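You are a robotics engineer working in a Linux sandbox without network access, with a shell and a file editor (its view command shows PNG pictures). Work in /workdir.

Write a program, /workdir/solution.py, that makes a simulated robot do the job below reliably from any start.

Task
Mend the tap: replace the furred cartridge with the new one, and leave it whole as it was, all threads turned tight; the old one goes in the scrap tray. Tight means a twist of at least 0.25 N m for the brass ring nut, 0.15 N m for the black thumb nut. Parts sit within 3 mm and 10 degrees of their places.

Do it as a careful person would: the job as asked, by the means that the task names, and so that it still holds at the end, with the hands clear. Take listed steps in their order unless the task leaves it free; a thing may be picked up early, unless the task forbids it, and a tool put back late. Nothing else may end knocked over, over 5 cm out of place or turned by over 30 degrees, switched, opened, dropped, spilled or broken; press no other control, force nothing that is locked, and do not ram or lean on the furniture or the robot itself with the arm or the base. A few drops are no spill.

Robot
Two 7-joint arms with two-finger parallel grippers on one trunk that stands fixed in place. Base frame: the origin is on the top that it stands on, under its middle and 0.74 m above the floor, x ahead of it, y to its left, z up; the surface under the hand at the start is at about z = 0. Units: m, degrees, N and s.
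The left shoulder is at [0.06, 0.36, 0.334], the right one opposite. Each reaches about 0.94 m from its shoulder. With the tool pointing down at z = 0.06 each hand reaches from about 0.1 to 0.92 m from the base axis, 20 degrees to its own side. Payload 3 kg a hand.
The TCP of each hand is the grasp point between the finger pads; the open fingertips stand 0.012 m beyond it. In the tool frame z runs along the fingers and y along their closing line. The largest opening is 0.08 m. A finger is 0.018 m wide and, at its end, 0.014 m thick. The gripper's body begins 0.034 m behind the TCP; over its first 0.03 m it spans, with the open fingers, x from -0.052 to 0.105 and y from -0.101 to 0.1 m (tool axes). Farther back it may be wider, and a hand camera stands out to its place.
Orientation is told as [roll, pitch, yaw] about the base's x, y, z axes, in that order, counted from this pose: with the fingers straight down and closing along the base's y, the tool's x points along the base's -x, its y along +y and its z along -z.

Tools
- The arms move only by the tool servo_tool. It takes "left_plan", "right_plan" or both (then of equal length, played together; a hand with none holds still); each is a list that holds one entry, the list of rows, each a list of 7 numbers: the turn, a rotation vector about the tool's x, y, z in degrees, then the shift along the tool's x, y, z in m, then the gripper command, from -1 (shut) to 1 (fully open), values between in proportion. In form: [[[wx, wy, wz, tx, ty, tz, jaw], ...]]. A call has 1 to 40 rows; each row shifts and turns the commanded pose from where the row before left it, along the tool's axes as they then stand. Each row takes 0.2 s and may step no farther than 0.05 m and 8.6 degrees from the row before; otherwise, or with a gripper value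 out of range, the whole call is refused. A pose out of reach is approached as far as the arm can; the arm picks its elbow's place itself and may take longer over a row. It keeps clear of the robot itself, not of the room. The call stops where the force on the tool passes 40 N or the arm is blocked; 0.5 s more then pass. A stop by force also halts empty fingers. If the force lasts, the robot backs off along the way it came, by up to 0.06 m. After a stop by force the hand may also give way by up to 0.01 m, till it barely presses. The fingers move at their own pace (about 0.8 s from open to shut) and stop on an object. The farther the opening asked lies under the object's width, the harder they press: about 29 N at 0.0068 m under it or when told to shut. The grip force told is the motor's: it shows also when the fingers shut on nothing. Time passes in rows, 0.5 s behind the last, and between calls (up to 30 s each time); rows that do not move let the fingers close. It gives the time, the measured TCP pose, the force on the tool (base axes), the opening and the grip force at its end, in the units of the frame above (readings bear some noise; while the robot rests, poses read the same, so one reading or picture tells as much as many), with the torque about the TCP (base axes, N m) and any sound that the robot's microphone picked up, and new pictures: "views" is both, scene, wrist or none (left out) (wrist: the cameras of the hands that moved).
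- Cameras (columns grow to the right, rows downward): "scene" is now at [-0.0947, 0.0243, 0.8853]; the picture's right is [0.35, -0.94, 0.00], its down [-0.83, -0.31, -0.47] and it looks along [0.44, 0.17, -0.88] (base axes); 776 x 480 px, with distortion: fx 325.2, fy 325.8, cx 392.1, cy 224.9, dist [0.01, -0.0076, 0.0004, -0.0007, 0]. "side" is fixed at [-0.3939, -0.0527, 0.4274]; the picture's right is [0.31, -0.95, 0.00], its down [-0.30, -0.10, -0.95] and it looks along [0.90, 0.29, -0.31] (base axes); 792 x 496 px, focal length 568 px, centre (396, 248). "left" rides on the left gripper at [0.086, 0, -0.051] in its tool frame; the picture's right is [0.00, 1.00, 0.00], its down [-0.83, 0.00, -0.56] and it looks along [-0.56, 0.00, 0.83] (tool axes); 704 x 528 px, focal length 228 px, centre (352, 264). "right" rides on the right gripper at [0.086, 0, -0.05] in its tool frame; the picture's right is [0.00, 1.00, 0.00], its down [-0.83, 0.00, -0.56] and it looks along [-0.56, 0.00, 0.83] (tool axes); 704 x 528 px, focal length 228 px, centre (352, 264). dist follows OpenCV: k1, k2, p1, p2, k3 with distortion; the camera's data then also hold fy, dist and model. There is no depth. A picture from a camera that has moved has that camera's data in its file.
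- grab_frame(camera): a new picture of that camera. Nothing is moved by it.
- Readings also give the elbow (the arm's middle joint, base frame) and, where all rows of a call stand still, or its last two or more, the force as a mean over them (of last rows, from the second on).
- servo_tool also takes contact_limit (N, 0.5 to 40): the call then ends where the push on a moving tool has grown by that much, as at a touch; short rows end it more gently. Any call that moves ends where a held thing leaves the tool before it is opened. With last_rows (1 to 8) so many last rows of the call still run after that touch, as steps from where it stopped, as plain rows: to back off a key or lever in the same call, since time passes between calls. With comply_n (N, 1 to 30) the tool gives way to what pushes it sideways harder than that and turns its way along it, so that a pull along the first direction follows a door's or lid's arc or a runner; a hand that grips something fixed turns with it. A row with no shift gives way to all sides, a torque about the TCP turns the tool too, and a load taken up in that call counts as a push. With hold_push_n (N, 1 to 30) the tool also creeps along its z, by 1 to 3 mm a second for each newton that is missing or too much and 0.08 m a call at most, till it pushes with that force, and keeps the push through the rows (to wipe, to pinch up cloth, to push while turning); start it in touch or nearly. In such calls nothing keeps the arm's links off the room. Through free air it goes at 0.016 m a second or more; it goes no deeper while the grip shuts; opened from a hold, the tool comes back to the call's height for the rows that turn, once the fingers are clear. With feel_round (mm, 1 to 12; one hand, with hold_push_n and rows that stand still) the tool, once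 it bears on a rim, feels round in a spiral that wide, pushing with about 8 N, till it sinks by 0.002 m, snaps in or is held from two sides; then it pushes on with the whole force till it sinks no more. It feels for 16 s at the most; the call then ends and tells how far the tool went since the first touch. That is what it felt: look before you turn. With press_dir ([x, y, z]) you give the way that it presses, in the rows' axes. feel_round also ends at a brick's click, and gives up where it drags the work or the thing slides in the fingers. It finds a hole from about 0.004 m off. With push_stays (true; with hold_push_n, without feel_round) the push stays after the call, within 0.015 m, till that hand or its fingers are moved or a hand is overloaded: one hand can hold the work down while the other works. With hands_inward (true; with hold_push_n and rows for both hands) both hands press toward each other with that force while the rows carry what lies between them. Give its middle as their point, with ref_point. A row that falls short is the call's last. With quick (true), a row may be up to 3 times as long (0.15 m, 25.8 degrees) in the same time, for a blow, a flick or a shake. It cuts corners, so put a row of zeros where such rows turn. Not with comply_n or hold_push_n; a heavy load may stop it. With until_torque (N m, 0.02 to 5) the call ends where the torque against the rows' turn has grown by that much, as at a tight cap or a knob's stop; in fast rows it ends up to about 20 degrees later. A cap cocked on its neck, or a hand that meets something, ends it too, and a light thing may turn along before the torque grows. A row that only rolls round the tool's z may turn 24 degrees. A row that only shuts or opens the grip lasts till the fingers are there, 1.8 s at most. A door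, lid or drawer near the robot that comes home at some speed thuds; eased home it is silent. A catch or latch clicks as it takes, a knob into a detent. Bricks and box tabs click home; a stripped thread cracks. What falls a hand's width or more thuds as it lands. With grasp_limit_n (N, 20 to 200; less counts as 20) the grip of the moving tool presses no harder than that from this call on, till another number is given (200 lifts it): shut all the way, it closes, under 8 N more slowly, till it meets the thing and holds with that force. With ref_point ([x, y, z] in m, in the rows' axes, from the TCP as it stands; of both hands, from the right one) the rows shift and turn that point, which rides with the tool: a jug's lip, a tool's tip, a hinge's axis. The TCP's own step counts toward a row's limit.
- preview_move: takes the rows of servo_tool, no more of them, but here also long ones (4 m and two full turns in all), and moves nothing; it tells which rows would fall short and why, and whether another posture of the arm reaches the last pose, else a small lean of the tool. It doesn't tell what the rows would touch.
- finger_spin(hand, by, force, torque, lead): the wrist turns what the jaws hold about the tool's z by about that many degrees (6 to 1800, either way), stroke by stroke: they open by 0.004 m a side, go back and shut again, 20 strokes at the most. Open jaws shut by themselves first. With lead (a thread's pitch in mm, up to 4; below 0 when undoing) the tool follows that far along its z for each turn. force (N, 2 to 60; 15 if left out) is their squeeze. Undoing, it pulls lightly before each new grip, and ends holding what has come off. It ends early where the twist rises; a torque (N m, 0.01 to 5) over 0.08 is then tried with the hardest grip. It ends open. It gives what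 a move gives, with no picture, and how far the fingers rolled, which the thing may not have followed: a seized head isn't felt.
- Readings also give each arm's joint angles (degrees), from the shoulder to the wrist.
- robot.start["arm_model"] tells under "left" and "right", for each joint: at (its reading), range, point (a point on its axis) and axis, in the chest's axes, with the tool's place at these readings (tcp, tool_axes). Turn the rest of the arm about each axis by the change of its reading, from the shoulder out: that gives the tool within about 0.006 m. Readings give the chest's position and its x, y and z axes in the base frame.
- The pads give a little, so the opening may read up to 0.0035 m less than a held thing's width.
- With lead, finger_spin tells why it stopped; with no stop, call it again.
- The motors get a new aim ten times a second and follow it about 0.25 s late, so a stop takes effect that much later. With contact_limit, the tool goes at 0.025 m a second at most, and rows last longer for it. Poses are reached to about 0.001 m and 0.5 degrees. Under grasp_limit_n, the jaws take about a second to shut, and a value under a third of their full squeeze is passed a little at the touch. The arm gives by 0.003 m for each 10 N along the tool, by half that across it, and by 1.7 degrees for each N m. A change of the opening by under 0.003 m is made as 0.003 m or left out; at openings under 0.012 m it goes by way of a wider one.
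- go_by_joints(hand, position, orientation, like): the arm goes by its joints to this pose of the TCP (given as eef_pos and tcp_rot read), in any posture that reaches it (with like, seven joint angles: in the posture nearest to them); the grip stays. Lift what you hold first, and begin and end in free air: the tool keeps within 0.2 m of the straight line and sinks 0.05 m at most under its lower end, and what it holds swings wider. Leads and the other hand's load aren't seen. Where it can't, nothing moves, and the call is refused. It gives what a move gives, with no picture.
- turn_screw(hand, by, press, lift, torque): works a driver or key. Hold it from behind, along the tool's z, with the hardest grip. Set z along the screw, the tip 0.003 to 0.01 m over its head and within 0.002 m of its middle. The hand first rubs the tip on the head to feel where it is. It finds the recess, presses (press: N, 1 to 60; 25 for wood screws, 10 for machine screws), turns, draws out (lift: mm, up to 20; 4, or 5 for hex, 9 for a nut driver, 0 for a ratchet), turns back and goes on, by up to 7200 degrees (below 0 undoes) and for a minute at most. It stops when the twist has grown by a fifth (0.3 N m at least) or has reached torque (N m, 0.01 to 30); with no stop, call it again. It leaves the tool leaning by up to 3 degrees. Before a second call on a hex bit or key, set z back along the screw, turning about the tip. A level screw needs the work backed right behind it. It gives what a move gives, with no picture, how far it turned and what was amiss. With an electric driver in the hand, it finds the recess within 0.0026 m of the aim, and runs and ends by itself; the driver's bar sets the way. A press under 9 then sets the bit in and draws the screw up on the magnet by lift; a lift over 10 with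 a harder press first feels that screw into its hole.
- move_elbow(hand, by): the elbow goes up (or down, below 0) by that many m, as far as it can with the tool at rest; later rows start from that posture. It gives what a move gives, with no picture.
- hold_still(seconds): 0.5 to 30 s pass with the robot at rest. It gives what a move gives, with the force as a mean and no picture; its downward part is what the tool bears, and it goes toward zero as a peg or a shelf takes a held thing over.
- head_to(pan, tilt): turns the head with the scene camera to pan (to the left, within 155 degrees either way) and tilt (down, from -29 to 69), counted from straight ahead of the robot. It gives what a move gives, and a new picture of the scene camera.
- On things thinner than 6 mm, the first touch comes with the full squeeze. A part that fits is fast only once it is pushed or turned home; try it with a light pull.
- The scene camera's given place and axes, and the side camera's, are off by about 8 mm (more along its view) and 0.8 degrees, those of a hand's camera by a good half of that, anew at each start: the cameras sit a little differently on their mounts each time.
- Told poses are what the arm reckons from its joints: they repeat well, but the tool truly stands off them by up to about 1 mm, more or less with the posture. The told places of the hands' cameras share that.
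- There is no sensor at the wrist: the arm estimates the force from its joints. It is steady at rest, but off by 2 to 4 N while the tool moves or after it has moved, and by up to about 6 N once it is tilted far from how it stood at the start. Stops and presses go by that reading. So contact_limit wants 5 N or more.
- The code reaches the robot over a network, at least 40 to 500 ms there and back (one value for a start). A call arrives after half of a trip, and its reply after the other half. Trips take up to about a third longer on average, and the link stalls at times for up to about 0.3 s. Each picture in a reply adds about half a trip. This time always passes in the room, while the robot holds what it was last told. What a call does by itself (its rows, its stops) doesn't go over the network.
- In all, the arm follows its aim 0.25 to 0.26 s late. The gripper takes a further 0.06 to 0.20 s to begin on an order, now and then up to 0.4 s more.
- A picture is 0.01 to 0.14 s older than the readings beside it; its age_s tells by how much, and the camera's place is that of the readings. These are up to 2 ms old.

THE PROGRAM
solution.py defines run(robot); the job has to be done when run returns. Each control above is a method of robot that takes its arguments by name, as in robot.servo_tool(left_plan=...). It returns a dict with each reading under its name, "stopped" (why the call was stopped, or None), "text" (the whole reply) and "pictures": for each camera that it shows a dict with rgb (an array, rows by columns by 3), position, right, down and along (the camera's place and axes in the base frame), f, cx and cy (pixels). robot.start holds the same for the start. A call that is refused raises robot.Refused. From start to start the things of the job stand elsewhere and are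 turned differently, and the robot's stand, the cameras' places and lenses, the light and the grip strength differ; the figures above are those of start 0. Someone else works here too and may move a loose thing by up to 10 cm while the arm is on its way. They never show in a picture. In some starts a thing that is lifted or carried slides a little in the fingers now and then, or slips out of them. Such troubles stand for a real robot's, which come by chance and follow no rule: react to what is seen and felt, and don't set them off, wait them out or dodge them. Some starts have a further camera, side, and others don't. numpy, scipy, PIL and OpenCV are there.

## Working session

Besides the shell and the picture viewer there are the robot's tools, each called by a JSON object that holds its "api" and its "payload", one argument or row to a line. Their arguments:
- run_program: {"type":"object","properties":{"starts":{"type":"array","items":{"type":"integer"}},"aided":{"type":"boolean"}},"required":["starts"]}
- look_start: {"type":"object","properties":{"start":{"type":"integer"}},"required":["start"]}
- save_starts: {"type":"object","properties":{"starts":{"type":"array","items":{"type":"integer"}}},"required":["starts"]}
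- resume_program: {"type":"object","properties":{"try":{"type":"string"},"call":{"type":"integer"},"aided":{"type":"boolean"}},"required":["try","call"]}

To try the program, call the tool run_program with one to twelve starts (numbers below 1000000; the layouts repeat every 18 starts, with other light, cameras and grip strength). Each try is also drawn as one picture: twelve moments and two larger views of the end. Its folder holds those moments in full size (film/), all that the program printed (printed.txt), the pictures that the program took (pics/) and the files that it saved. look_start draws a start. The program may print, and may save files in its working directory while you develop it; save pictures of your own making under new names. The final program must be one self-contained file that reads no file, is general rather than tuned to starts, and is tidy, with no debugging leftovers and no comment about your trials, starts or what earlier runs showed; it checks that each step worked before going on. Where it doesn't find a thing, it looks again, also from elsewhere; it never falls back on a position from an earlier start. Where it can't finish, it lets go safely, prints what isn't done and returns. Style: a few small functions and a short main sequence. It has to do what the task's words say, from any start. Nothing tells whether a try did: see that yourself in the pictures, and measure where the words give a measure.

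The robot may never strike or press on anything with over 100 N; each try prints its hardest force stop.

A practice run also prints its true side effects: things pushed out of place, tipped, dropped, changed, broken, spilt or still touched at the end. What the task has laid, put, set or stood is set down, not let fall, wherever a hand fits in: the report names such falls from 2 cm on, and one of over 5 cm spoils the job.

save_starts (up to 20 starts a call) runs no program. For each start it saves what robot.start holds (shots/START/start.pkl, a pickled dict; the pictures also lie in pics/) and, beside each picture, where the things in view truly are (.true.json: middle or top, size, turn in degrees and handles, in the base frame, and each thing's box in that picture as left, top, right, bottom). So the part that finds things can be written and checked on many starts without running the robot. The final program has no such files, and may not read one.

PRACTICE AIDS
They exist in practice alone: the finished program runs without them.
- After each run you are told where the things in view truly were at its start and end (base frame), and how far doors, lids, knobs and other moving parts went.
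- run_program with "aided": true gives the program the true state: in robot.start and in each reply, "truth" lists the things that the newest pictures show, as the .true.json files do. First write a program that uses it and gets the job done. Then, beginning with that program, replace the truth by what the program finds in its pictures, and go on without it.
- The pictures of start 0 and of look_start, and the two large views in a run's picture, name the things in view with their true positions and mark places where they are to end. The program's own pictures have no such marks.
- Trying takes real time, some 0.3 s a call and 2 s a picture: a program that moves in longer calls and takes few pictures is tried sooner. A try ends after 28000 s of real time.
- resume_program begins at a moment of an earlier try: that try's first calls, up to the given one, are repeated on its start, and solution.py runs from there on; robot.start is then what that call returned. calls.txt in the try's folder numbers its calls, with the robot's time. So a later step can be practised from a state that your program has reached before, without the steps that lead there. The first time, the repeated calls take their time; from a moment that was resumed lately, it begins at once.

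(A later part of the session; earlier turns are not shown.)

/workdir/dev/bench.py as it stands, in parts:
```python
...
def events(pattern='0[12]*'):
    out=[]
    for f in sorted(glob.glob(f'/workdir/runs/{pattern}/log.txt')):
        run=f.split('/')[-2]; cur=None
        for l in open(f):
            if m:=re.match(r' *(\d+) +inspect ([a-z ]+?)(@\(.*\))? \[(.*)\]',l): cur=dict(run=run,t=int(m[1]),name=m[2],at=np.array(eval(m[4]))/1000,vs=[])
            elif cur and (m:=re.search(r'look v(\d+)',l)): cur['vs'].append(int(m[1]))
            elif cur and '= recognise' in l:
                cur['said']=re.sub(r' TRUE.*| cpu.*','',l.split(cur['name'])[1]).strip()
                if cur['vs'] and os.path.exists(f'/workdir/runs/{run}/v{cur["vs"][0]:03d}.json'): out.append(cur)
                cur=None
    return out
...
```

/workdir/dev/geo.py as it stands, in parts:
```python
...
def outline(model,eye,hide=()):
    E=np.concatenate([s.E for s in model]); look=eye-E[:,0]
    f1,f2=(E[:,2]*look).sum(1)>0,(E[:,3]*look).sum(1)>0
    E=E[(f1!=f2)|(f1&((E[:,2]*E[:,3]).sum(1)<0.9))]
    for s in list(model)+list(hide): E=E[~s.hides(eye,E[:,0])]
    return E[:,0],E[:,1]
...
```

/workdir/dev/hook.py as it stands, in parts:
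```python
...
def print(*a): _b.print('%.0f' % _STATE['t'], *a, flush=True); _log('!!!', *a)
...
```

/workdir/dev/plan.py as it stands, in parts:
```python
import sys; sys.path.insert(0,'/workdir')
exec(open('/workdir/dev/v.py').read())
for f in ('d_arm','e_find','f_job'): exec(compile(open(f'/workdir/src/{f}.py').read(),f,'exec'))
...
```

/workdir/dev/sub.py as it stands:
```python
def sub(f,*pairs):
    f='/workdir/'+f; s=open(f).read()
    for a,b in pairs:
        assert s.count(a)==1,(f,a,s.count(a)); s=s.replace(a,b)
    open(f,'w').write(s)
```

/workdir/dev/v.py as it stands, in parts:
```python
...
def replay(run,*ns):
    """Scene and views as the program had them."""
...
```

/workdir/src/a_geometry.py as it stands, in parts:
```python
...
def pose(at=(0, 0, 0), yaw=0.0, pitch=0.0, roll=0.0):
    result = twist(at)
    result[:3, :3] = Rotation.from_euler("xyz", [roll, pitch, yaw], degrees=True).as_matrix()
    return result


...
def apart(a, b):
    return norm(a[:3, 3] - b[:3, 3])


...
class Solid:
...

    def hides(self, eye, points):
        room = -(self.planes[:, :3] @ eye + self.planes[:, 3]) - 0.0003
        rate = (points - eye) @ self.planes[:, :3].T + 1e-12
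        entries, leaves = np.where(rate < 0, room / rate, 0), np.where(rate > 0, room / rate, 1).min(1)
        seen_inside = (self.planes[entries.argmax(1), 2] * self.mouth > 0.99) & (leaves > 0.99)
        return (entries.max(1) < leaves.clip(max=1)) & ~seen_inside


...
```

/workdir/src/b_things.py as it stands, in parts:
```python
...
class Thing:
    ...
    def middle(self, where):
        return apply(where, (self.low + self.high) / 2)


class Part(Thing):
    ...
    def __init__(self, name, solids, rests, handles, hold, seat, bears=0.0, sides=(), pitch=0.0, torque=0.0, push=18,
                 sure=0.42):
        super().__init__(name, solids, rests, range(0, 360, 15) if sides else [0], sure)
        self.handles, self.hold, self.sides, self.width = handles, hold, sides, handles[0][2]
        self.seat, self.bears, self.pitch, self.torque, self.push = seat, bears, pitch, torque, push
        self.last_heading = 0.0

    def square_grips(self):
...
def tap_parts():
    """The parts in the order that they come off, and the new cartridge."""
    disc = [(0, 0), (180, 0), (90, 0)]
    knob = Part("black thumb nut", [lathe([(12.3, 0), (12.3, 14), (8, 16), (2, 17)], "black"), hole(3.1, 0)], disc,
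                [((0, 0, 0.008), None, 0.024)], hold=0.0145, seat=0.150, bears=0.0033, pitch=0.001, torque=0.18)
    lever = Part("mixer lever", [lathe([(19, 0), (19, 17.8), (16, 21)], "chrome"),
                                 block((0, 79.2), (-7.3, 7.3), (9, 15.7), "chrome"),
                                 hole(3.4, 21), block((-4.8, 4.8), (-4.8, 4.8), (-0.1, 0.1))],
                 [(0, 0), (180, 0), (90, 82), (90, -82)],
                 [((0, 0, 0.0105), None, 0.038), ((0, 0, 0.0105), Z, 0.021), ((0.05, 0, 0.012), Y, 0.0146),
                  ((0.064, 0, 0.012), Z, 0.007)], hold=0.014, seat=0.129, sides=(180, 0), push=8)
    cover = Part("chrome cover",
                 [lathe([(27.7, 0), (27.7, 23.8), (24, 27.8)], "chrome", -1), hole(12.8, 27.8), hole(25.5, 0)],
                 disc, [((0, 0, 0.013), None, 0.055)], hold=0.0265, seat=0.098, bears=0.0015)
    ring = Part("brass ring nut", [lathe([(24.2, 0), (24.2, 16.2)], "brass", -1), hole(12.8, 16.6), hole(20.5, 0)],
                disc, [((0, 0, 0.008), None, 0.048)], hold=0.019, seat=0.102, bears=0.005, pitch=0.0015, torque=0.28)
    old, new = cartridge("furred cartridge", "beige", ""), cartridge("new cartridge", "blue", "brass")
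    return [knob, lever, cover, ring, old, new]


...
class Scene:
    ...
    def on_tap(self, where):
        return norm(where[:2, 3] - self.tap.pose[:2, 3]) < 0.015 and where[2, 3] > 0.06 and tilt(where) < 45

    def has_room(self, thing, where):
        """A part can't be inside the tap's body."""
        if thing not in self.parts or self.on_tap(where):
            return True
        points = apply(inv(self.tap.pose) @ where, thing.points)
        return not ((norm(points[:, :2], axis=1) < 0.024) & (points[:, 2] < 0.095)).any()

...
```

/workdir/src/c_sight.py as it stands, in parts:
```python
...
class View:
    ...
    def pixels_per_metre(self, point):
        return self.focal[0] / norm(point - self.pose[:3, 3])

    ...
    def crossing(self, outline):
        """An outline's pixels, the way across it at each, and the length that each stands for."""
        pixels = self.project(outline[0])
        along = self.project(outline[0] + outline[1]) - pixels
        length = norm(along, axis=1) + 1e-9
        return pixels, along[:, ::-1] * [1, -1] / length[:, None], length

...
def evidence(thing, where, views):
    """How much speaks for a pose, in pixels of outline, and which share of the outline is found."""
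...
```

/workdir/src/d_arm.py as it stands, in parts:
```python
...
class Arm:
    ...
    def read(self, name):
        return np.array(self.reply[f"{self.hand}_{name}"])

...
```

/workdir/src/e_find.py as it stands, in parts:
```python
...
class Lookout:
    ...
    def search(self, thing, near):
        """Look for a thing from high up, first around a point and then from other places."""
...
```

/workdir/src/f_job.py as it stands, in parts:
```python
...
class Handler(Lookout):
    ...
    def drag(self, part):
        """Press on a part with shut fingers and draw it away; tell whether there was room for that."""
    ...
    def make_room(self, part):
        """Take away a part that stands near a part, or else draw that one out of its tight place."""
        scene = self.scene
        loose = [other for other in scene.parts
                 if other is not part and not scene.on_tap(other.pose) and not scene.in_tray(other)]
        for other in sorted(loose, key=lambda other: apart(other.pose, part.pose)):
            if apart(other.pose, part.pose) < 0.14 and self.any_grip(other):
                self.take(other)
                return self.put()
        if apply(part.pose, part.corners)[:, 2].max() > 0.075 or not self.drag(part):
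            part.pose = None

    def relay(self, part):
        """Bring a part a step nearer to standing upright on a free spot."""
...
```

```bash
cd /tmp/sim; for n in 406 407 409 421; do echo == $n; grep "SIM\|= recognise \(chrome\|brass\|leaf\)\|= any_grip\| drag" $n/log.txt | sed 's/black thumb nut/knob/g; s/mixer lever/lever/g; s/brass ring nut/ring/g; s/chrome //; s/ cpu.*//; s/  */ /g' | cut -c1-120 | awk '/SIM/{f=1} f||/leaf/' | head -$([ $n = 421 ] && echo 40 || echo 22); done
```

```text
== 406
 11 = recognise leaflet (591.9 -84.0 0.0 y-27 t0) share 0.90 
 430 !!! SIM slip cover (448 -347 210 y-76 t0) -> (151 1 28 y45 t180)
 461 = recognise cover None share 0.31 
 476 = recognise cover None share 0.38 
 491 = recognise cover None share 0.36 
 515 = recognise cover None share 0.19 
 532 = recognise cover (381.0 -33.0 27.7 y-27 t88) share 0.90 
 532 = any_grip cover@(381.0 -33.0 27.7 y-27 t88) None share 0.90 
 532 drag cover@(381.0 -33.0 27.7 y-27 t88)
 559 = recognise cover None share 0.27 
 581 = recognise cover None share 0.34 
 598 = recognise cover None share 0.40 
 627 = recognise cover (769.6 -217.0 26.4 y154 t72) share 0.71 
 627 = any_grip cover@(769.6 -217.0 26.4 y154 t72) None share 0.71 
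 627 drag cover@(769.6 -217.0 26.4 y154 t72)
 651 = recognise cover None share 0.33 
 660 = recognise cover None share 0.19 
 672 = recognise cover None share 0.12 
 697 = recognise cover (763.9 -221.1 27.2 y154 t79) share 0.69 
 697 = any_grip cover@(763.9 -221.1 27.2 y154 t79) None share 0.69 
 697 drag cover@(763.9 -221.1 27.2 y154 t79)
 719 = recognise cover None share 0.19 
== 407
 11 = recognise leaflet (605.9 57.1 0.0 y-140 t0) share 0.95 
 152 !!! SIM slip cover (476 350 209 y-130 t0) -> (-131 -12 28 y135 t180)
 185 = recognise cover (745.1 226.6 27.2 y-141 t79) share 0.69 
 185 = any_grip cover@(745.1 226.6 27.2 y-141 t79) None share 0.69 
 185 drag cover@(745.1 226.6 27.2 y-141 t79)
 214 = recognise cover None share 0.39 
 233 = recognise cover (730.8 233.2 27.6 y-140 t86) share 0.59 
 233 = any_grip cover@(730.8 233.2 27.6 y-140 t86) None share 0.59 
 233 drag cover@(730.8 233.2 27.6 y-140 t86)
 260 = recognise cover (743.7 226.1 27.4 y-144 t82) share 0.66 
 260 = any_grip cover@(743.7 226.1 27.4 y-144 t82) None share 0.66 
 260 drag cover@(743.7 226.1 27.4 y-144 t82)
 284 = recognise cover (327.8 220.1 48.3 y135 t97) share 0.51 
 284 = any_grip cover@(327.8 220.1 48.3 y135 t97) None share 0.51 
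 312 = recognise cover (736.5 238.8 26.9 y-141 t76) share 0.50 
 312 = any_grip cover@(736.5 238.8 26.9 y-141 t76) None share 0.50 
 312 drag cover@(736.5 238.8 26.9 y-141 t76)
 340 = recognise cover None share 0.36 
 355 = recognise cover (738.3 227.2 27.7 y-141 t88) share 0.91 
 355 = any_grip cover@(738.3 227.2 27.7 y-141 t88) None share 0.91 
 355 drag cover@(738.3 227.2 27.7 y-141 t88)
 383 = recognise cover None share 0.35 
== 409
 11 = recognise leaflet (565.9 -10.1 0.0 y-61 t0) share 0.95 
 100 !!! SIM slip knob (196 -21 8 y0 t0) -> (-207 34 0 y45 t0)
 139 !!! SIM slip lever (397 -336 143 y-77 t0) -> (115 -56 0 y-117 t0)
 167 = any_grip lever@(359.7 -312.5 0.1 y-162 t0) [left (359.7 -312.5 15.9 y58 t165) 0.038] share 0.83 
 356 = any_grip new cartridge@(82.6 -162.5 0.0 y68 t0) [right (82.6 -162.5 64.0 y-112 t140) 0.009] share 0.89 
 434 !!! SIM slip new cartridge (318 -191 86 y-45 t0) -> (0 -0 78 y0 t0)
 507 !!! SIM slip ring (318 -191 176 y-45 t0) -> (28 -53 42 y34 t90)
 532 = recognise ring (300.4 -248.1 42.2 y-27 t90) share 0.85 
 532 = any_grip ring@(300.4 -248.1 42.2 y-27 t90) None share 0.85 
 532 drag ring@(300.4 -248.1 42.2 y-27 t90)
 571 = recognise ring None share 0.00 
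 594 = recognise ring (300.4 -249.5 24.2 y-26 t90) share 0.85 
 597 = any_grip ring@(300.4 -249.5 24.2 y-26 t90) None share 0.85 
 597 drag ring@(300.4 -249.5 24.2 y-26 t90)
 621 = recognise ring (300.3 -249.5 24.2 y-16 t90) share 0.83 
 621 = any_grip ring@(300.3 -249.5 24.2 y-16 t90) None share 0.83 
 621 drag ring@(300.3 -249.5 24.2 y-16 t90)
 643 = recognise ring (300.4 -249.5 24.2 y-18 t90) share 0.85 
 643 = any_grip ring@(300.4 -249.5 24.2 y-18 t90) None share 0.85 
 643 drag ring@(300.4 -249.5 24.2 y-18 t90)
 664 = recognise ring (300.3 -249.5 24.2 y-16 t90) share 0.82 
 664 = any_grip ring@(300.3 -249.5 24.2 y-16 t90) None share 0.82 
== 421
 13 = recognise leaflet (558.0 44.2 0.0 y-153 t0) share 0.94 
 155 !!! SIM slip cover (375 247 182 y-135 t0) -> (100 22 0 y45 t0)
 183 = recognise cover (320.3 161.0 0.1 y-135 t0) share 0.79 
 183 = any_grip cover@(320.3 161.0 0.1 y-135 t0) None share 0.79 
 183 drag cover@(320.3 161.0 0.1 y-135 t0)
 221 = recognise cover (385.0 113.9 0.1 y-135 t0) share 0.80 
 302 = any_grip new cartridge@(303.9 491.5 0.0 y8 t0) [left (303.9 491.5 64.0 y-172 t160) 0.009] share 0.91 
 392 !!! SIM slip ring (451 297 168 y-108 t0) -> (-139 17 17 y135 t180)
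 417 = recognise ring (485.8 333.3 16.7 y-90 t180) share 0.81 
 443 = any_grip ring@(485.8 333.3 16.7 y-90 t180) [left (485.8 333.3 14.0 y-170 t180) 0.048] share 0.81 
 492 !!! SIM slip ring (398 168 391 y-36 t87) -> (48 95 24 y-177 t90)
 522 = recognise ring (408.2 145.5 24.2 y150 t90) share 0.84 
 522 = any_grip ring@(408.2 145.5 24.2 y150 t90) None share 0.84 
 522 = any_grip cover@(385.0 113.9 0.1 y-135 t0) [left (385.0 113.9 14.7 y95 t175) 0.055] share 0.84 
 522 = any_grip cover@(385.0 113.9 0.1 y-135 t0) [left (385.0 113.9 14.7 y95 t175) 0.055] share 0.84 
 561 = any_grip ring@(408.2 145.5 24.2 y150 t90) None share 0.79 
 561 drag ring@(408.2 145.5 24.2 y150 t90)
 576 !!! SIM TOUCH right (482 192 60 y-90 t180) 0.0
 576 !!! SIM TOUCH right (502 206 60 y-90 t180) 0.0
 596 = recognise ring None share 0.00 
 622 = recognise ring (428.5 160.2 16.7 y-90 t180) share 0.81 
 627 = any_grip ring@(428.5 160.2 16.7 y-90 t180) [left (428.5 160.2 14.7 y160 t175) 0.048] share 0.81 
 672 !!! SIM slip ring (398 168 391 y-172 t87) -> (50 36 35 y135 t180)
 706 = recognise ring (365.1 186.4 34.7 y-90 t180) share 0.79 
 709 = any_grip ring@(365.1 186.4 34.7 y-90 t180) None share 0.79 
 709 drag ring@(365.1 186.4 34.7 y-90 t180)
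 739 = recognise ring (373.9 174.4 16.7 y-90 t180) share 0.85 
 745 = any_grip ring@(373.9 174.4 16.7 y-90 t180) None share 0.85 
 745 drag ring@(373.9 174.4 16.7 y-90 t180)
 772 = recognise ring (373.9 174.4 16.7 y-90 t180) share 0.84 
 775 = any_grip ring@(373.9 174.4 16.7 y-90 t180) None share 0.84 
 775 drag ring@(373.9 174.4 16.7 y-90 t180)
 799 = recognise ring (373.9 174.4 16.7 y-90 t180) share 0.82 
 802 = any_grip ring@(373.9 174.4 16.7 y-90 t180) None share 0.82 
 802 drag ring@(373.9 174.4 16.7 y-90 t180)
 826 = recognise ring (373.9 174.4 16.7 y-90 t180) share 0.82 
 828 = any_grip ring@(373.9 174.4 16.7 y-90 t180) None share 0.82 
 828 drag ring@(373.9 174.4 16.7 y-90 t180)
 852 = recognise ring (374.0 174.4 16.7 y-90 t180) share 0.83 
 855 = any_grip ring@(374.0 174.4 16.7 y-90 t180) None share 0.83 
```

```bash
cd /workdir; grep -h "^4" /tmp/simA.txt /tmp/simB.txt | grep -v "^40[0-9]\|^42[0-5]" | cut -c1-120; kill -- -$(cat /tmp/bash_jobs.1000/3b124dfb973e/pid); python3 - <<'E'
exec(open('/workdir/dev/sub.py').read())
sub('src/a_geometry.py',
('''    def hides(self, eye, points):''','''    def contains(self, point):
        return (self.planes @ (*point, 1)).max() < 0

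    def hides(self, eye, points):'''))
sub('src/b_things.py',
('''        """A part can't be inside the tap's body."""
        if thing not in self.parts or self.on_tap(where):
            return True
''','''        """A part isn't sought inside the leaflet or the tap's body, nor where no hand could get at it twice."""
        if thing not in self.parts or self.on_tap(where):
            return True
        in_leaflet = self.leaflet.solids[0].contains(thing.middle(inv(self.leaflet.pose) @ where))
        if in_leaflet or sum(apart(where, dead_end) < 0.02 for dead_end in thing.dead_ends) > 1:
            return False
'''),
('def has_room(','def may_be_at('),
('''        self.last_heading = 0.0
''','''        self.last_heading, self.dead_ends = 0.0, []
'''))
s=open('src/e_find.py').read().replace('has_room','may_be_at'); open('src/e_find.py','w').write(s)
sub('src/f_job.py',
('''or not self.drag(part):
            part.pose = None
''','''or not self.drag(part):
            part.dead_ends.append(part.pose)
            part.pose = None
'''))
E
grep -n "may_be_at" src/*.py | cut -c1-200; grep -l has_room dev/*.py; ./build.sh dev/hook.py;  awk 'length>120{print FILENAME":"FNR}' src/*.py; (python3 dev/sim.py 406 406 0.25 0.15 > /tmp/simA.txt 2>&1 & python3 dev/sim.py 407 407 0.25 0.15 > /tmp/simB.txt 2>&1; wait); cat /tmp/simA.txt /tmp/simB.txt | cut -c1-170
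```

```text
410 OK t 980 cpu 176 events 1
411 OK t 767 cpu 111 events 5 
src/b_things.py:191:    def may_be_at(self, thing, where):
src/e_find.py:85:        where, share = likeliest(thing, [start for start in starts if self.scene.may_be_at(thing, start)], views, FLAT)
src/e_find.py:88:        return self.scene.tidied(thing, where) if share > thing.sure and self.scene.may_be_at(thing, where) else None
1574 solution.py
Still running in the background as job /tmp/bash_jobs.1000/1e5085bc70f7 (pid 8051).
```

```bash
sleep 120; cd /tmp/sim; cat /tmp/simA.txt /tmp/simB.txt | cut -c1-170; for n in 406 407; do echo == $n; grep "SIM\|= recognise \(chrome\|brass\|leaf\)\|= any_grip\| drag\|inspect" $n/log.txt | sed 's/black thumb nut/knob/g; s/mixer lever/lever/g; s/brass ring nut/ring/g; s/chrome //; s/ cpu.*//; s/  */ /g' | cut -c1-120 | awk '/SIM/{f=1} f' | tr '\n' ';' | sed 's/; [0-9]* = recognise cover/ ->/g; s/inspect cover//g' | cut -c1-2500; echo; done
```

```text
407 OK t 1998 cpu 383 events 2
== 406
 430 !!! SIM slip cover (448 -347 210 y-76 t0) -> (151 1 28 y45 t180); 446  [448, -108, 0] -> None share 0.12 ; 461  [504, -136, 0] -> None share 0.08 ; 476  [661, -248, 28] -> None share 0.14 ; 503  [482, -396, 32] -> None share 0.19 ; 515  [411, -93, 28] -> None share 0.34 ; 532  [555, -175, 28] -> None share 0.00 ; 557  [315, -189, 126] -> None share 0.34 ; 567  [509, -368, 32] -> None share 0.15 ; 576  [1030, -460, 28] -> None share 0.05 ; 599  [624, -203, 28] -> None share 0.09 ; 616  [456, -120, 28] -> None share 0.10 ; 633  [388, -83, 28] -> None share 0.30 ; 662  [494, -410, 32] -> None share 0.17 ; 671  [102, -485, 28] -> None share 0.32 ; 683  [316, -191, 190] -> (373.3 -219.9 31.6 y41 t100) share 0.51 ; 695 = any_grip cover@(373.3 -219.9 31.6 y41 t100) None share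 0.51 ; 695 drag cover@(373.3 -219.9 31.6 y41 t100); 707  [372, -55, 28] -> None share 0.17 ; 722  [565, -167, 28] -> None share 0.09 ; 741  [478, -142, 28] -> None share 0.35 ; 768  [-32, -323, 28] -> None share 0.14 ; 783  [-119, -259, 28] -> None share 0.22 ; 793  [479, -353, 32] -> None share 0.16 ; 823  [678, -233, 28] -> None share 0.12 ; 838  [446, -115, 28] -> None share 0.12 ; 856  [616, -202, 28] -> None share 0.10 ; 883  [496, -349, 32] -> None share 0.16 ; 892  [570, 242, 28] -> None share 0.06 ; 912  [546, 201, 28] -> None share 0.10 ; 935  [-63, -327, 28] -> None share 0.04 ; 951  [319, -190, 132] -> None share 0.36 ; 966  [-167, -208, 28] -> None share 0.23 ;

== 407
 152 !!! SIM slip cover (476 350 209 y-130 t0) -> (-131 -12 28 y135 t180); 167  [703, 252, 28] -> None share 0.00 ; 185  [439, 39, 28] -> None share 0.13 ; 202  [469, 58, 0] -> None share 0.21 ; 227  [729, 238, 28] -> None share 0.28 ; 244  [619, 198, 28] -> None share 0.11 ; 262  [375, 246, 184] -> (325.6 221.5 30.4 y135 t97) share 0.61 ; 271 = any_grip cover@(325.6 221.5 30.4 y135 t97) None share 0.61 ; 271 drag cover@(325.6 221.5 30.4 y135 t97); 283  [580, 155, 28] -> None share 0.07 ; 300  [397, 0, 28] -> None share 0.24 ; 314  [489, 69, 28] -> None share 0.35 ; 343  [397, 10, 28] -> None share 0.29 ; 356  [522, 117, 28] -> None share 0.00 ; 371  [471, 73, 28] -> None share 0.00 ; 393  [681, 247, 28] -> None share 0.09 ; 409  [639, 212, 28] -> None share 0.14 ; 424  [469, 69, 28] -> None share 0.07 ; 446  [465, 63, 28] -> None share 0.07 ; 459  [515, 105, 28] -> None share 0.13 ; 471  [666, 254, 28] -> None share 0.15 ; 497  [370, 244, 126] -> (324.2 220.8 30.8 y135 t98) share 0.53 ; 506 = any_grip cover@(324.2 220.8 30.8 y135 t98) None share 0.53 ; 506 drag cover@(324.2 220.8 30.8 y135 t98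); 518  [681, 240, 28] -> None share 0.05 ; 538  [642, 263, 28] -> None share 0.11 ; 550  [553, 167, 28] -> None share 0.00 ; 571  [675, 230, 28] -> None share 0.07 ; 588  [516, 101, 28] -> None share 0.29 ; 606  [558, 135, 28] -> None share 0.09 ; 634  [380, -20, 28] -> None share 0.40 ; 649  [551, 141, 28] -> None share 0.07 ; 667  [510, 106, 28] -> None share 0.08 ; 691  [682, 246, 0] -> None share 0.07 ; 711  [463, 62, 0] -> None share 0.30 ; 731  [530, 117, 28] -> None share 0.08 ; 756  [486, 78, 28] -> None share 0.07 ; 769  [575, 153, 28] -> None share 0.09 ; 786  [689, 242, 0] -> None share 0.06 ; 815  [78, 458, 28] -> None share 0.00 ; 827  [375, 247, 148] -> None share 0.42 ; 845  [145, 454, 28] -> None share 0.27 ; 869  [407, -41, 28] -> None share 0.08 ; 883  [374, 248, 142] -> (347.3 199.6 45.7 y140 t90) share 0.43 ; 894 = any_grip cover@(347.3 199.6 45.7 y140 t90) None share 0.43 ; 894 drag cover@(347.3 199.6 45.7 y140 t90); 906  [682, 241, 28] -> None share 0.05 ; 925  [636, 202, 28] -> None share 0.12 ; 943  [530, 144, 28] -> None share 0.26 ; 970  [402, -45, 28] -> None share 0.10 ; 985  [546, 136, 28] -> None share 0.00 ; 1003  [499, 97, 28] -> None share 0.09 ; 1027  [725, 243, 28] -> None share 0.25 ; 1044  [673, 241, 28] -> None share 0.13 ; 1060  [482, 79, 28] -> None share 0.10 ; 1084  [493, 86, 28] -> None share 0.11 ; 1097  [464, 63, 0] -> No
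```

```bash
kill -- -$(cat /tmp/bash_jobs.1000/1e5085bc70f7/pid); cd /workdir; grep -H "= recognise \(chrome\|brass\|black\|mixer\|new\|furred\).* t\([4-9][0-9]\|1[0-9][0-9]\))" runs/0[1-4]*/log.txt | sed 's/runs.//; s/.log.txt//; s/black thumb nut/knob/g; s/mixer lever/lever/g; s/brass ring nut/ring/g; s/chrome //; s/ cpu.*//; s/TRUE.*//; s/= recognise//; s/  */ /g' | cut -c1-120; cat dev/droptest.py
```

```text
016_start2: 814 knob (457.2 74.3 12.3 y51 t89) share 0.48 
017_start3: 587 lever (230.6 -7.1 21.1 y-125 t180) share 0.52 
017_start3: 734 cover (470.1 -217.4 27.9 y-45 t180) share 0.64 
017_start3: 806 cover (619.8 -142.5 27.7 y45 t90) share 0.56 
018_start105: 596 ring (373.3 -296.2 16.7 y-45 t180) share 0.58 
018_start105: 671 ring (377.6 -285.5 16.7 y-45 t180) share 0.66 
018_start105: 720 ring (381.7 -275.7 16.7 y-45 t180) share 0.61 
020_start0: 336 knob (510.5 146.1 12.3 y105 t87) share 0.55 
020_start0: 462 knob (373.5 217.8 30.3 y83 t88) share 0.46 
020_start0: 548 knob (384.0 220.2 30.6 y-70 t91) share 0.45 
020_start0: 581 knob (381.0 219.3 30.6 y-79 t91) share 0.46 
020_start0: 616 knob (378.8 218.7 30.4 y-86 t90) share 0.46 
020_start0: 650 knob (381.6 219.3 30.4 y-77 t90) share 0.45 
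020_start0: 683 knob (381.3 219.1 30.4 y-73 t90) share 0.45 
020_start0: 718 knob (380.9 219.2 30.5 y-79 t91) share 0.44 
020_start0: 753 knob (380.5 219.3 30.4 y-85 t91) share 0.47 
020_start0: 784 knob (381.5 219.2 30.3 y-80 t90) share 0.46 
020_start0: 847 knob (377.6 219.1 31.0 y-86 t93) share 0.46 
020_start13: 410 knob (489.6 -379.8 21.0 y-45 t180) share 0.51 
020_start13: 491 knob (194.7 -19.7 17.0 y-45 t180) share 0.61 
020_start13: 533 knob (195.6 -20.7 17.0 y-45 t180) share 0.62 
020_start13: 573 knob (196.7 -19.9 17.0 y-45 t180) share 0.63 
020_start13: 774 lever (409.0 -139.6 19.0 y-114 t90) share 0.58 
020_start13: 834 lever (429.8 -145.2 19.0 y-112 t89) share 0.62 
020_start13: 991 lever (390.1 -313.5 24.8 y-14 t163) share 0.62 
020_start13: 1039 lever (377.1 -317.3 21.1 y-12 t180) share 0.53 
020_start16: 368 knob (796.3 504.4 12.3 y12 t90) share 0.48 
020_start16: 395 knob (796.0 504.3 12.8 y-165 t92) share 0.47 
020_start16: 518 knob (386.8 155.9 13.0 y-77 t93) share 0.51 
020_start16: 560 knob (387.0 156.1 12.9 y-76 t93) share 0.52 
020_start16: 600 knob (387.1 155.9 12.8 y-82 t92) share 0.50 
020_start16: 644 knob (386.9 156.0 13.0 y-81 t93) share 0.51 
020_start16: 688 knob (386.5 156.2 13.1 y-85 t93) share 0.52 
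020_start16: 728 knob (386.7 155.9 13.2 y-85 t94) share 0.54 
020_start16: 769 knob (386.9 155.6 13.1 y-82 t93) share 0.52 
020_start16: 812 knob (386.9 156.0 13.0 y-80 t93) share 0.55 
020_start16: 853 knob (387.1 156.1 12.8 y-77 t92) share 0.48 
020_start16: 893 knob (386.9 155.9 13.1 y-83 t93) share 0.52 
020_start16: 935 knob (386.7 156.0 13.1 y-82 t93) share 0.51 
020_start16: 975 knob (386.9 156.0 12.9 y-82 t92) share 0.52 
020_start3: 323 knob (384.0 -143.9 12.3 y48 t90) share 0.55 
020_start4: 337 knob (505.8 395.5 17.0 y-135 t180) share 0.59 
020_start4: 413 knob (509.6 384.4 17.0 y-135 t180) share 0.61 
020_start4: 604 knob (483.4 586.0 17.0 y-135 t180) share 0.61 
020_start4: 652 knob (511.2 383.6 17.0 y-135 t180) share 0.59 
020_start4: 864 knob (120.2 277.0 17.0 y-135 t180) share 0.64 
020_start4: 1096 knob (118.9 279.7 17.0 y-135 t180) share 0.62 
020_start4: 1285 knob (118.9 279.7 17.0 y-135 t180) share 0.63 
020_start4: 1460 knob (119.0 279.6 17.0 y-135 t180) share 0.64 
020_start4: 1618 knob (119.0 279.6 17.0 y-135 t180) share 0.63 
020_start7: 324 knob (587.3 561.5 13.2 y-18 t94) share 0.53 
020_start7: 382 knob (516.4 378.0 17.0 y-135 t180) share 0.56 
020_start8: 327 knob (195.4 -541.3 12.3 y74 t89) share 0.60 
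020_start8: 371 knob (386.8 -552.6 12.3 y50 t88) share 0.55 
020_start8: 477 knob (290.7 -104.3 17.0 y-45 t180) share 0.56 
020_start8: 632 knob (192.7 -5.8 17.0 y-45 t180) share 0.62 
020_start8: 672 knob (192.3 -5.5 17.0 y-45 t180) share 0.65 
020_start8: 871 lever (405.0 -27.8 19.0 y159 t90) share 0.64 
020_start8: 921 lever (396.2 -23.2 19.0 y158 t90) share 0.61 
020_start8: 968 lever (324.1 6.5 19.0 y158 t89) share 0.64 
020_start8: 1020 lever (343.6 52.4 19.0 y159 t88) share 0.62 
020_start8: 1083 lever (345.5 53.4 19.0 y154 t90) share 0.63 
020_start8: 1151 lever (359.1 133.0 19.0 y154 t90) share 0.65 
020_start8: 1223 lever (359.4 132.4 19.0 y151 t90) share 0.62 
025_start0: 336 lever (345.5 480.7 21.1 y-29 t180) share 0.58 
025_start0: 744 cover (400.4 446.0 27.9 y-135 t180) share 0.55 
025_start0: 925 cover (422.6 -104.6 27.7 y61 t89) share 0.51 
025_start0: 1056 cover (423.5 -105.5 27.7 y55 t89) share 0.59 
025_start0: 1118 cover (445.8 -124.9 27.2 y57 t79) share 0.57 
025_start0: 1184 cover (16.1 47.2 27.7 y-96 t90) share 0.43 
025_start0: 1314 cover (-10.7 272.8 27.4 y80 t82) share 0.44 
025_start0: 1357 cover (13.5 268.4 27.3 y75 t80) share 0.61 
025_start0: 1470 cover (-33.4 -37.2 27.8 y-129 t90) share 0.54 
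025_start0: 1573 cover (450.7 23.7 27.4 y-35 t81) share 0.45 
025_start0: 1640 cover (407.0 -59.4 28.3 y149 t91) share 0.53 
025_start0: 1714 cover (443.0 -122.6 27.4 y58 t82) share 0.63 
025_start0: 1754 cover (-10.3 49.8 27.7 y-134 t90) share 0.76 
025_start7: 212 new cartridge (566.2 341.0 17.9 y-152 t91) share 0.66 
025_start7: 522 new cartridge (452.3 384.8 20.3 y-111 t90) share 0.66 
025_start7: 694 lever (384.9 460.7 21.1 y-36 t180) share 0.60 
025_start7: 894 cover (433.6 440.7 27.9 y-135 t180) share 0.59 
025_start7: 1170 ring (656.2 428.9 16.7 y-135 t180) share 0.60 
028_start153: 371 cover (608.5 375.7 27.9 y-135 t180) share 0.55 
028_start153: 478 cover (608.7 376.2 27.9 y-135 t180) share 0.56 
039_start174: 886 lever (364.1 468.9 21.1 y-92 t180) share 0.58 


# ---- practice: let parts fall, then let the program put them right
_job = run
def _drops(robot, plan):
    f = Fitter(robot); s = f.scene; rng = np.random.default_rng(int(robot.start['pictures']['scene']['rgb'].sum()))
    def drop(p, how):
        f.make_ready(p, False)
        if how == 'head':
            arm = f.worker; pts = f.obstacles(arm, p)
            grips = [(arm, g, w) for g, w in p.grips() if lean(g) > 44 and w == p.width and arm.cost(g, pts, opening(w), 0.002) < 2]
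            if grips:
                f.square_grip, f.any_grip = (lambda *a: None), (lambda *a: grips[rng.integers(len(grips))])
        try: f.take(p)
        finally: f.__dict__.pop('square_grip', 0); f.__dict__.pop('any_grip', 0)
        arm = f.arm; points = f.in_the_way(); near = how == 'near'; best = []
        for _ in range(3000):
            at = s.tap.pose[:3, 3] + pose(yaw=rng.uniform(0, 360))[:3, 0] * (rng.uniform(0.04, 0.1) if near else rng.uniform(0.17, 0.3))
            if not near and (cdist([at], s.table).min() > .02 or s.from_edge(at[None])[0] < .2): continue
            goal = pose(at + (0.19 if near else rng.uniform(0.08, 0.15)) * Z, rng.uniform(0, 360), rng.uniform(0, 20) if near else 0 if how == 'side' else rng.uniform(65, 100) * rng.choice((-1, 1)), 85 * rng.choice((-1, 1)) * (how == 'side')) @ DOWN
            if how == 'head' and tilt(goal @ arm.grasp) < 125 and _ < 2000: continue
            if (q := arm.solve(goal)) is not None and arm.in_free_air(q, points) and arm.route(goal, points): break
        else: print('NO DROP POSE'); f.put(); return
        f.go(goal); print('RELEASE', _fmt(goal @ arm.grasp)); arm.load = None; arm.jaws(0.08)
    def mend(p):
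        if p.pose is None: f.recover()
        f.take_off(p)
    try:
        f.attempt(f.survey)
        for name, how in plan:
            p = getattr(s, name); f.attempt(f.take_off, p)
            if how:
                f.attempt(drop, p, how); print('DROPPED', p.name, how)
                f.attempt(mend, p); print('RIGHTED', _fmt(p), _truth(p))
            if _STATE['t'] > 1250: break
    except GiveUp as why: print('GAVE UP', why)
    f.stand_clear()
def _probe(robot):
    J = Fitter(robot); S = J.scene; J.attempt(J.survey); rng = np.random.default_rng(1); at = S.tap.pose[:3, 3]
    ghost = cartridge('ghost', 'blue', 'brass'); S.things.append(ghost); tree = KDTree(S.obstacles()[:, :2]); jobs = []
    def preview(arm, poses):
        steps = [inv(a) @ b for a, b in zip([arm.pose] + poses, poses)]
        return robot.preview_move(**{arm.hand + "_plan": [[[*np.degrees(turn_of(s)).tolist(), *s[:3, 3].tolist(), arm.jaw] for s in steps]]})["text"][:150]
    for p in grid(at, 0.3, 0.035):
        if S.from_edge(p[None])[0] < 0.04 or tree.query(p[:2])[0] < 0.04 or not 0.15 < min(norm(p[:2] - a.shoulder[:2]) for a in J.arms) < 0.36: continue
        ghost.pose = pose(p, rng.uniform(0, 360)); g = J.square_grip(ghost, ghost.pose)
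        if g := (J.worker, g, ghost.width) if g is not None else J.any_grip(ghost): jobs.append(g)
    ghost.pose = None
    for arm, goal, width in sorted(jobs, key=lambda j: j[0] is not J.worker):
        try:
            J.use(arm); arm.jaws(opening(width)); J.go(hover(goal))
            print('PROBE', arm.hand, _fmt(goal), arm.solve(goal).round().astype(int).tolist(), preview(arm, [between(arm.pose, goal, k / 3) for k in (1, 2, 3)]))
        except Retry as e: print('PROBE', arm.hand, _fmt(goal), 'TROUBLE', e)
    arm = J.worker; J.use(arm); J.go(pose(at + 0.25 * Z, 0) @ DOWN)
    for way in (1, -1):
        for _ in range(7):
            start = arm.pose; arm.follow([start @ pose(yaw=way * 5 * k) for k in range(1, 11)]); print('ROLL', arm.read('joint angles'), arm.reply['stopped'])
            if abs(arm.read('joint angles')[2]) > 70: break
        try:
            J.recover(); print('RECOVERED', arm.read('joint angles'), arm.pose[:3, 3]); J.go(pose(at + 0.25 * Z, 0) @ DOWN); print('BACK', arm.read('joint angles'))
        except Retry as e: print('STUCK', e)
    J.stand_clear()
_PLANS = {0: [('knob', 0), ('lever', 'side'), ('lever', 'near'), ('lever', 'head'), ('cover', 'head'), ('cover', 'near'), ('knob', 'head')],
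          3: [('knob', 0), ('lever', 0), ('cover', 0), ('ring', 'head'), ('ring', 'near'), ('cover', 'far'), ('new', 'far'), ('lever', 'side')],
          7: [('new', 'far'), ('knob', 'head'), ('new', 'near'), ('lever', 'side'), ('cover', 'head'), ('ring', 'far')]}
_CARTRIDGES = {0: (408, 371), 3: (423, -128), 7: (304, 491), 15: (150, -80), 16: (340, 377)}
def run(robot):
    at = next((np.array(t['centre'][:2]) * 1000 for t in robot.start['truth'] if t['name'] == 'cartridge'), np.zeros(2))
    layout = next((n for n, p in _CARTRIDGES.items() if norm(at - p) < 5), None); print('LAYOUT', layout)
    return _job(robot) if layout is None else _drops(robot, _PLANS[layout]) if layout in _PLANS else _probe(robot)
```

```bash
cd /workdir; cat dev/v.py; grep -n "RELEASE\|DROPPED\|RIGHTED\|GAVE" runs/025_start0/log.txt | sed 's/  */ /g' | cut -c1-150 | tail -5; grep "= recognise chrome" runs/025_start0/log.txt | tail -2 | sed 's/  */ /g' | cut -c1-200
```

```text
"""Offline helpers on top of the production modules."""
import sys,glob,json,pickle,time,os
for f in ('a_geometry','b_things','c_sight'): exec(compile(open(f'/workdir/src/{f}.py').read(),f,'exec'))
NAMES={'cartridge':'new cartridge'}
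CENTRE={'new cartridge':(0,-.0015,0),'furred cartridge':(0,-.0015,0),'mixer lever':(.0305,0,0)}
def true_pose(t):
    n=NAMES.get(t['name'],t['name']); return pose((*t['centre'][:2],max(0,t['foot_top_z'][0])),t['yaw'])@twist(-np.array(CENTRE.get(n,(0,0,0))))
def load(f):
    f=f[:-4] if f.endswith('.png') else f
    d=json.load(open(f+'.json')); d['rgb']=cv2.imread(f+'.png')[:,:,::-1].copy(); d['file']=f; return d
def start(n):
    s=pickle.load(open(f'/workdir/shots/{n}/start.pkl','rb')); T={}
    for c in s['pictures']:
        for t in json.load(open(f'/workdir/shots/{n}/pics/000_{c}.true.json'))['things']: T[NAMES.get(t['name'],t['name'])]=t
    T['scrap tray']=dict(T['mixer scrap'],name='scrap tray',centre=T['mixer scrap']['top'],foot_top_z=[0,.03]); return s,T
def err(a,b):
    d=inv(b)@a; return (np.r_[a[:3,3]-b[:3,3]]*1000).round(1).tolist(), np.degrees(turn_of(d)).round(1).tolist()
def draw(view,items,sc=3,box=None,pad=12):
    im=cv2.resize((np.exp(view.shades)-12).clip(0,255).astype(np.uint8)[:,:,::-1],None,fx=sc,fy=sc,interpolation=cv2.INTER_CUBIC); allp=[]
    for k,(thing,T) in enumerate(items):
        uv=view.project(view.outline(thing,T)[0]); allp.append(uv)
        for u in uv: cv2.circle(im,tuple(np.round(((u+0.5)*sc-0.5)*16).astype(int)),13,[(0,255,0),(255,255,0),(0,255,255)][k%3],-1,cv2.LINE_AA,4)
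    if box is None:
        uv=np.concatenate(allp); box=[*np.maximum(uv.min(0)-pad,0),*(uv.max(0)+pad)] if len(uv) else (0,0,50,50)
    x0,y0,x1,y1=[int(v*sc) for v in box]
    return im[y0:y1,x0:x1]
def sheet(ims,cols,out='/tmp/a.png'):
    h=max(i.shape[0] for i in ims);w=max(i.shape[1] for i in ims)
    ims=[cv2.copyMakeBorder(i,0,h-i.shape[0],0,w-i.shape[1],0) for i in ims]
    while len(ims)%cols: ims.append(ims[0]*0)
    cv2.imwrite(out,np.vstack([np.hstack(ims[i:i+cols]) for i in range(0,len(ims),cols)]))
SH=[np.array([.06,.36,.334]),np.array([.06,-.36,.334])]
def hand_view(d,mount,S=None,load=None):
    return View(d,S.things if S else [],mount,[(None,gripper(d['gap']),np.array(d['tool']))])
def show(m): return (m[:3,3]*1000).round(1).tolist(), np.degrees(turn_of(m)).round(2).tolist()
def replay(run,*ns):
    """Scene and views as the program had them."""
    S=Scene(SH); vs=[]
    for n in ns:
        d=load(f'/workdir/runs/{run}/v{n:03d}')
        if not vs:
            for t,p in zip([t for t in S.things if len(d['scene'])==len(S.things) or t is not S.wall],d['scene']): t.pose=None if p is None else np.array(p)
        v=hand_view(d,np.array(d['mount']),S); v.d=d; vs.append(v)
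        if d['load']: p=[p for p in S.parts if p.name==d['load']][0]; v.screens.append((p,p.solids,np.array(d['tool'])@np.array(d['grasp'])))
    return S,vs
def P(v): return None if v is None else '(%.1f %.1f %.1f y%.0f t%.0f)' % (*v[:3, 3] * 1000, heading(v[:3, 0]), tilt(v))
361: 712 !!! DROPPED chrome cover head
426: 820 !!! RIGHTED chrome cover@(504.4 240.0 0.1 y-135 t0) TRUE [0.506, 0.24, 0.014] z[0.0, 0.028] y89.0 t0
445: 846 !!! RELEASE (340.0 317.5 163.9 y-66 t10)
447: 847 !!! DROPPED chrome cover near
962: 1766 !!! GAVE UP the chrome cover is not to be found
 1766 = recognise chrome cover None share 0.00 TRUE [0.549, 0.886, -0.726] z[-0.74, -0.712] y29.0 t180 cpu 0.0
 1766 = recognise chrome cover None share 0.00 TRUE [0.549, 0.886, -0.726] z[-0.74, -0.712] y29.0 t180 cpu 0.0
```

```bash
cd /workdir; cat > /tmp/m.py <<'E'
exec(open('/workdir/dev/v.py').read()); import re
for run in ['025_start0','025_start7','025_start3','020_start0','020_start13','020_start16','028_start153','039_start174','040_start130007','037_start167','037_start163','039_start175']:
    last=[]; out=[]
    for l in open(f'/workdir/runs/{run}/log.txt'):
        if m:=re.search(r'look v(\d+)',l): last.append(int(m.group(1)))
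        if 'inspect' in l: last=[]
        if (m:=re.search(r'= recognise ([a-z ]+) \(([-\d.]+) ([-\d.]+) ([-\d.]+) y([-\d]+) t(\d+)\) share ([\d.]+)',l)) and last:
            try: S,vs=replay(run,*last[-3:])
            except Exception as e: continue
            p=[t for t in S.parts if t.name==m.group(1)]
            if not p: continue
            p=p[0]; x,y,z,yaw,t,share=map(float,m.groups()[1:]); at=np.array([x,y,z])/1000
            c=[pose(at,yaw,t),pose(at,yaw,-t),pose(at,yaw,0,t),pose(at,yaw,0,-t)]+([pose(at,a,t) for a in range(0,360,5)] if 40<t<140 else [])
            w=max(c,key=lambda w:evidence(p,w,vs)[1]); tot=0
            for v in vs:
                o=v.outline(p,w)
                if len(o[0]): tot+=(1+abs(o[3]))@v.crossing(o)[2]
            out.append('%s(%d,%d,%d t%d) s%.2f r%.1f'%(p.name.split()[1],x,y,z,t,share,tot/sum(p.size*v.pixels_per_metre(at) for v in vs)))
    print(run,'; '.join(out[:16]))
E
python3 /tmp/m.py
```

```text
025_start0 cartridge(408,371,0 t0) s0.53 r8.7; lever(345,480,21 t180) s0.58 r6.2; lever(511,265,0 t0) s0.62 r7.6; lever(492,347,0 t0) s0.64 r7.5; cover(400,446,27 t180) s0.55 r8.9; cover(422,-104,27 t89) s0.51 r3.6; cover(423,-105,27 t89) s0.59 r4.2; cover(445,-124,27 t79) s0.57 r3.2; cover(16,47,27 t90) s0.43 r2.9; cover(-10,272,27 t82) s0.44 r4.3; cover(13,268,27 t80) s0.61 r3.7; cover(-33,-37,27 t90) s0.54 r1.2; cover(450,23,27 t81) s0.45 r4.0; cover(407,-59,28 t91) s0.53 r3.7; cover(443,-122,27 t82) s0.63 r3.5; cover(-10,49,27 t90) s0.76 r1.4
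025_start7 cartridge(303,491,0 t0) s0.57 r9.1; cartridge(517,386,0 t0) s0.59 r8.8; cartridge(566,341,17 t91) s0.66 r7.1; cartridge(522,382,0 t0) s0.59 r8.8; thumb(640,352,0 t0) s0.65 r5.6; cartridge(452,384,20 t90) s0.66 r6.6; cartridge(494,433,0 t0) s0.60 r8.8; lever(384,460,21 t180) s0.60 r6.1; cover(433,440,27 t180) s0.59 r9.0; ring(656,428,16 t180) s0.60 r9.4
025_start3 cartridge(423,-126,0 t0) s0.61 r8.8
020_start0 cartridge(408,371,0 t0) s0.52 r8.7; thumb(556,397,0 t0) s0.62 r5.6; thumb(510,146,12 t87) s0.55 r5.8; thumb(506,137,0 t0) s0.60 r5.7; thumb(373,217,30 t88) s0.46 r2.0; cartridge(507,399,0 t0) s0.52 r8.8; thumb(384,220,30 t91) s0.45 r2.1; thumb(381,219,30 t91) s0.46 r2.0; thumb(378,218,30 t90) s0.46 r2.0; thumb(381,219,30 t90) s0.45 r2.0; thumb(381,219,30 t90) s0.45 r2.0; thumb(380,219,30 t91) s0.44 r2.0; thumb(380,219,30 t91) s0.47 r2.0; thumb(381,219,30 t90) s0.46 r2.0; thumb(374,229,18 t0) s0.48 r1.2; thumb(377,219,31 t93) s0.46 r2.0
020_start13 cartridge(82,-162,0 t0) s0.59 r8.9; thumb(211,-67,0 t0) s0.64 r5.6; thumb(207,-108,0 t0) s0.65 r5.7; thumb(489,-379,21 t180) s0.51 r5.9; thumb(194,-19,17 t180) s0.61 r5.9; thumb(195,-20,17 t180) s0.62 r5.9; thumb(196,-19,17 t180) s0.63 r5.9; lever(430,-512,0 t0) s0.73 r7.3; lever(409,-139,19 t90) s0.58 r5.9; lever(429,-145,19 t89) s0.62 r5.7; lever(431,-154,0 t0) s0.71 r7.6; lever(390,-313,24 t163) s0.62 r5.4; lever(377,-317,21 t180) s0.53 r6.2
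020_start16 cartridge(339,376,0 t0) s0.47 r9.0; thumb(483,350,0 t0) s0.59 r5.6; thumb(796,504,12 t90) s0.48 r5.6; thumb(796,504,12 t92) s0.47 r5.6; thumb(488,358,0 t0) s0.49 r5.6; thumb(386,155,13 t93) s0.51 r5.6; thumb(387,156,12 t93) s0.52 r5.6; thumb(387,155,12 t92) s0.50 r5.8; thumb(386,156,13 t93) s0.51 r5.8; thumb(386,156,13 t93) s0.52 r5.6; thumb(386,155,13 t94) s0.54 r5.6; thumb(386,155,13 t93) s0.52 r5.5; thumb(386,156,13 t93) s0.55 r5.6; thumb(387,156,12 t92) s0.48 r5.6; thumb(386,155,13 t93) s0.52 r5.7; thumb(386,156,13 t93) s0.51 r5.5
028_start153 cartridge(469,340,0 t0) s0.55 r8.6; cover(608,375,27 t180) s0.55 r9.0; cover(608,376,27 t180) s0.56 r8.9
039_start174 cartridge(433,149,0 t0) s0.61 r8.8; cartridge(689,549,0 t0) s0.59 r8.8; lever(364,468,21 t180) s0.58 r6.2
040_start130007 cartridge(509,409,0 t0) s0.55 r8.6; ring(473,522,0 t0) s0.65 r7.4; cartridge(184,69,4 t0) s0.52 r7.6; cartridge(509,409,0 t0) s0.54 r8.7; cartridge(501,417,0 t0) s0.56 r8.8
037_start167 cartridge(203,252,0 t0) s0.59 r9.0; ring(374,247,106 t0) s0.63 r7.0; cartridge(692,520,0 t0) s0.58 r8.8
037_start163 cartridge(423,401,0 t0) s0.55 r8.7; cover(374,247,99 t0) s0.70 r8.7
039_start175 cartridge(83,-163,0 t0) s0.57 r9.0; cartridge(728,-588,0 t0) s0.57 r8.8
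```

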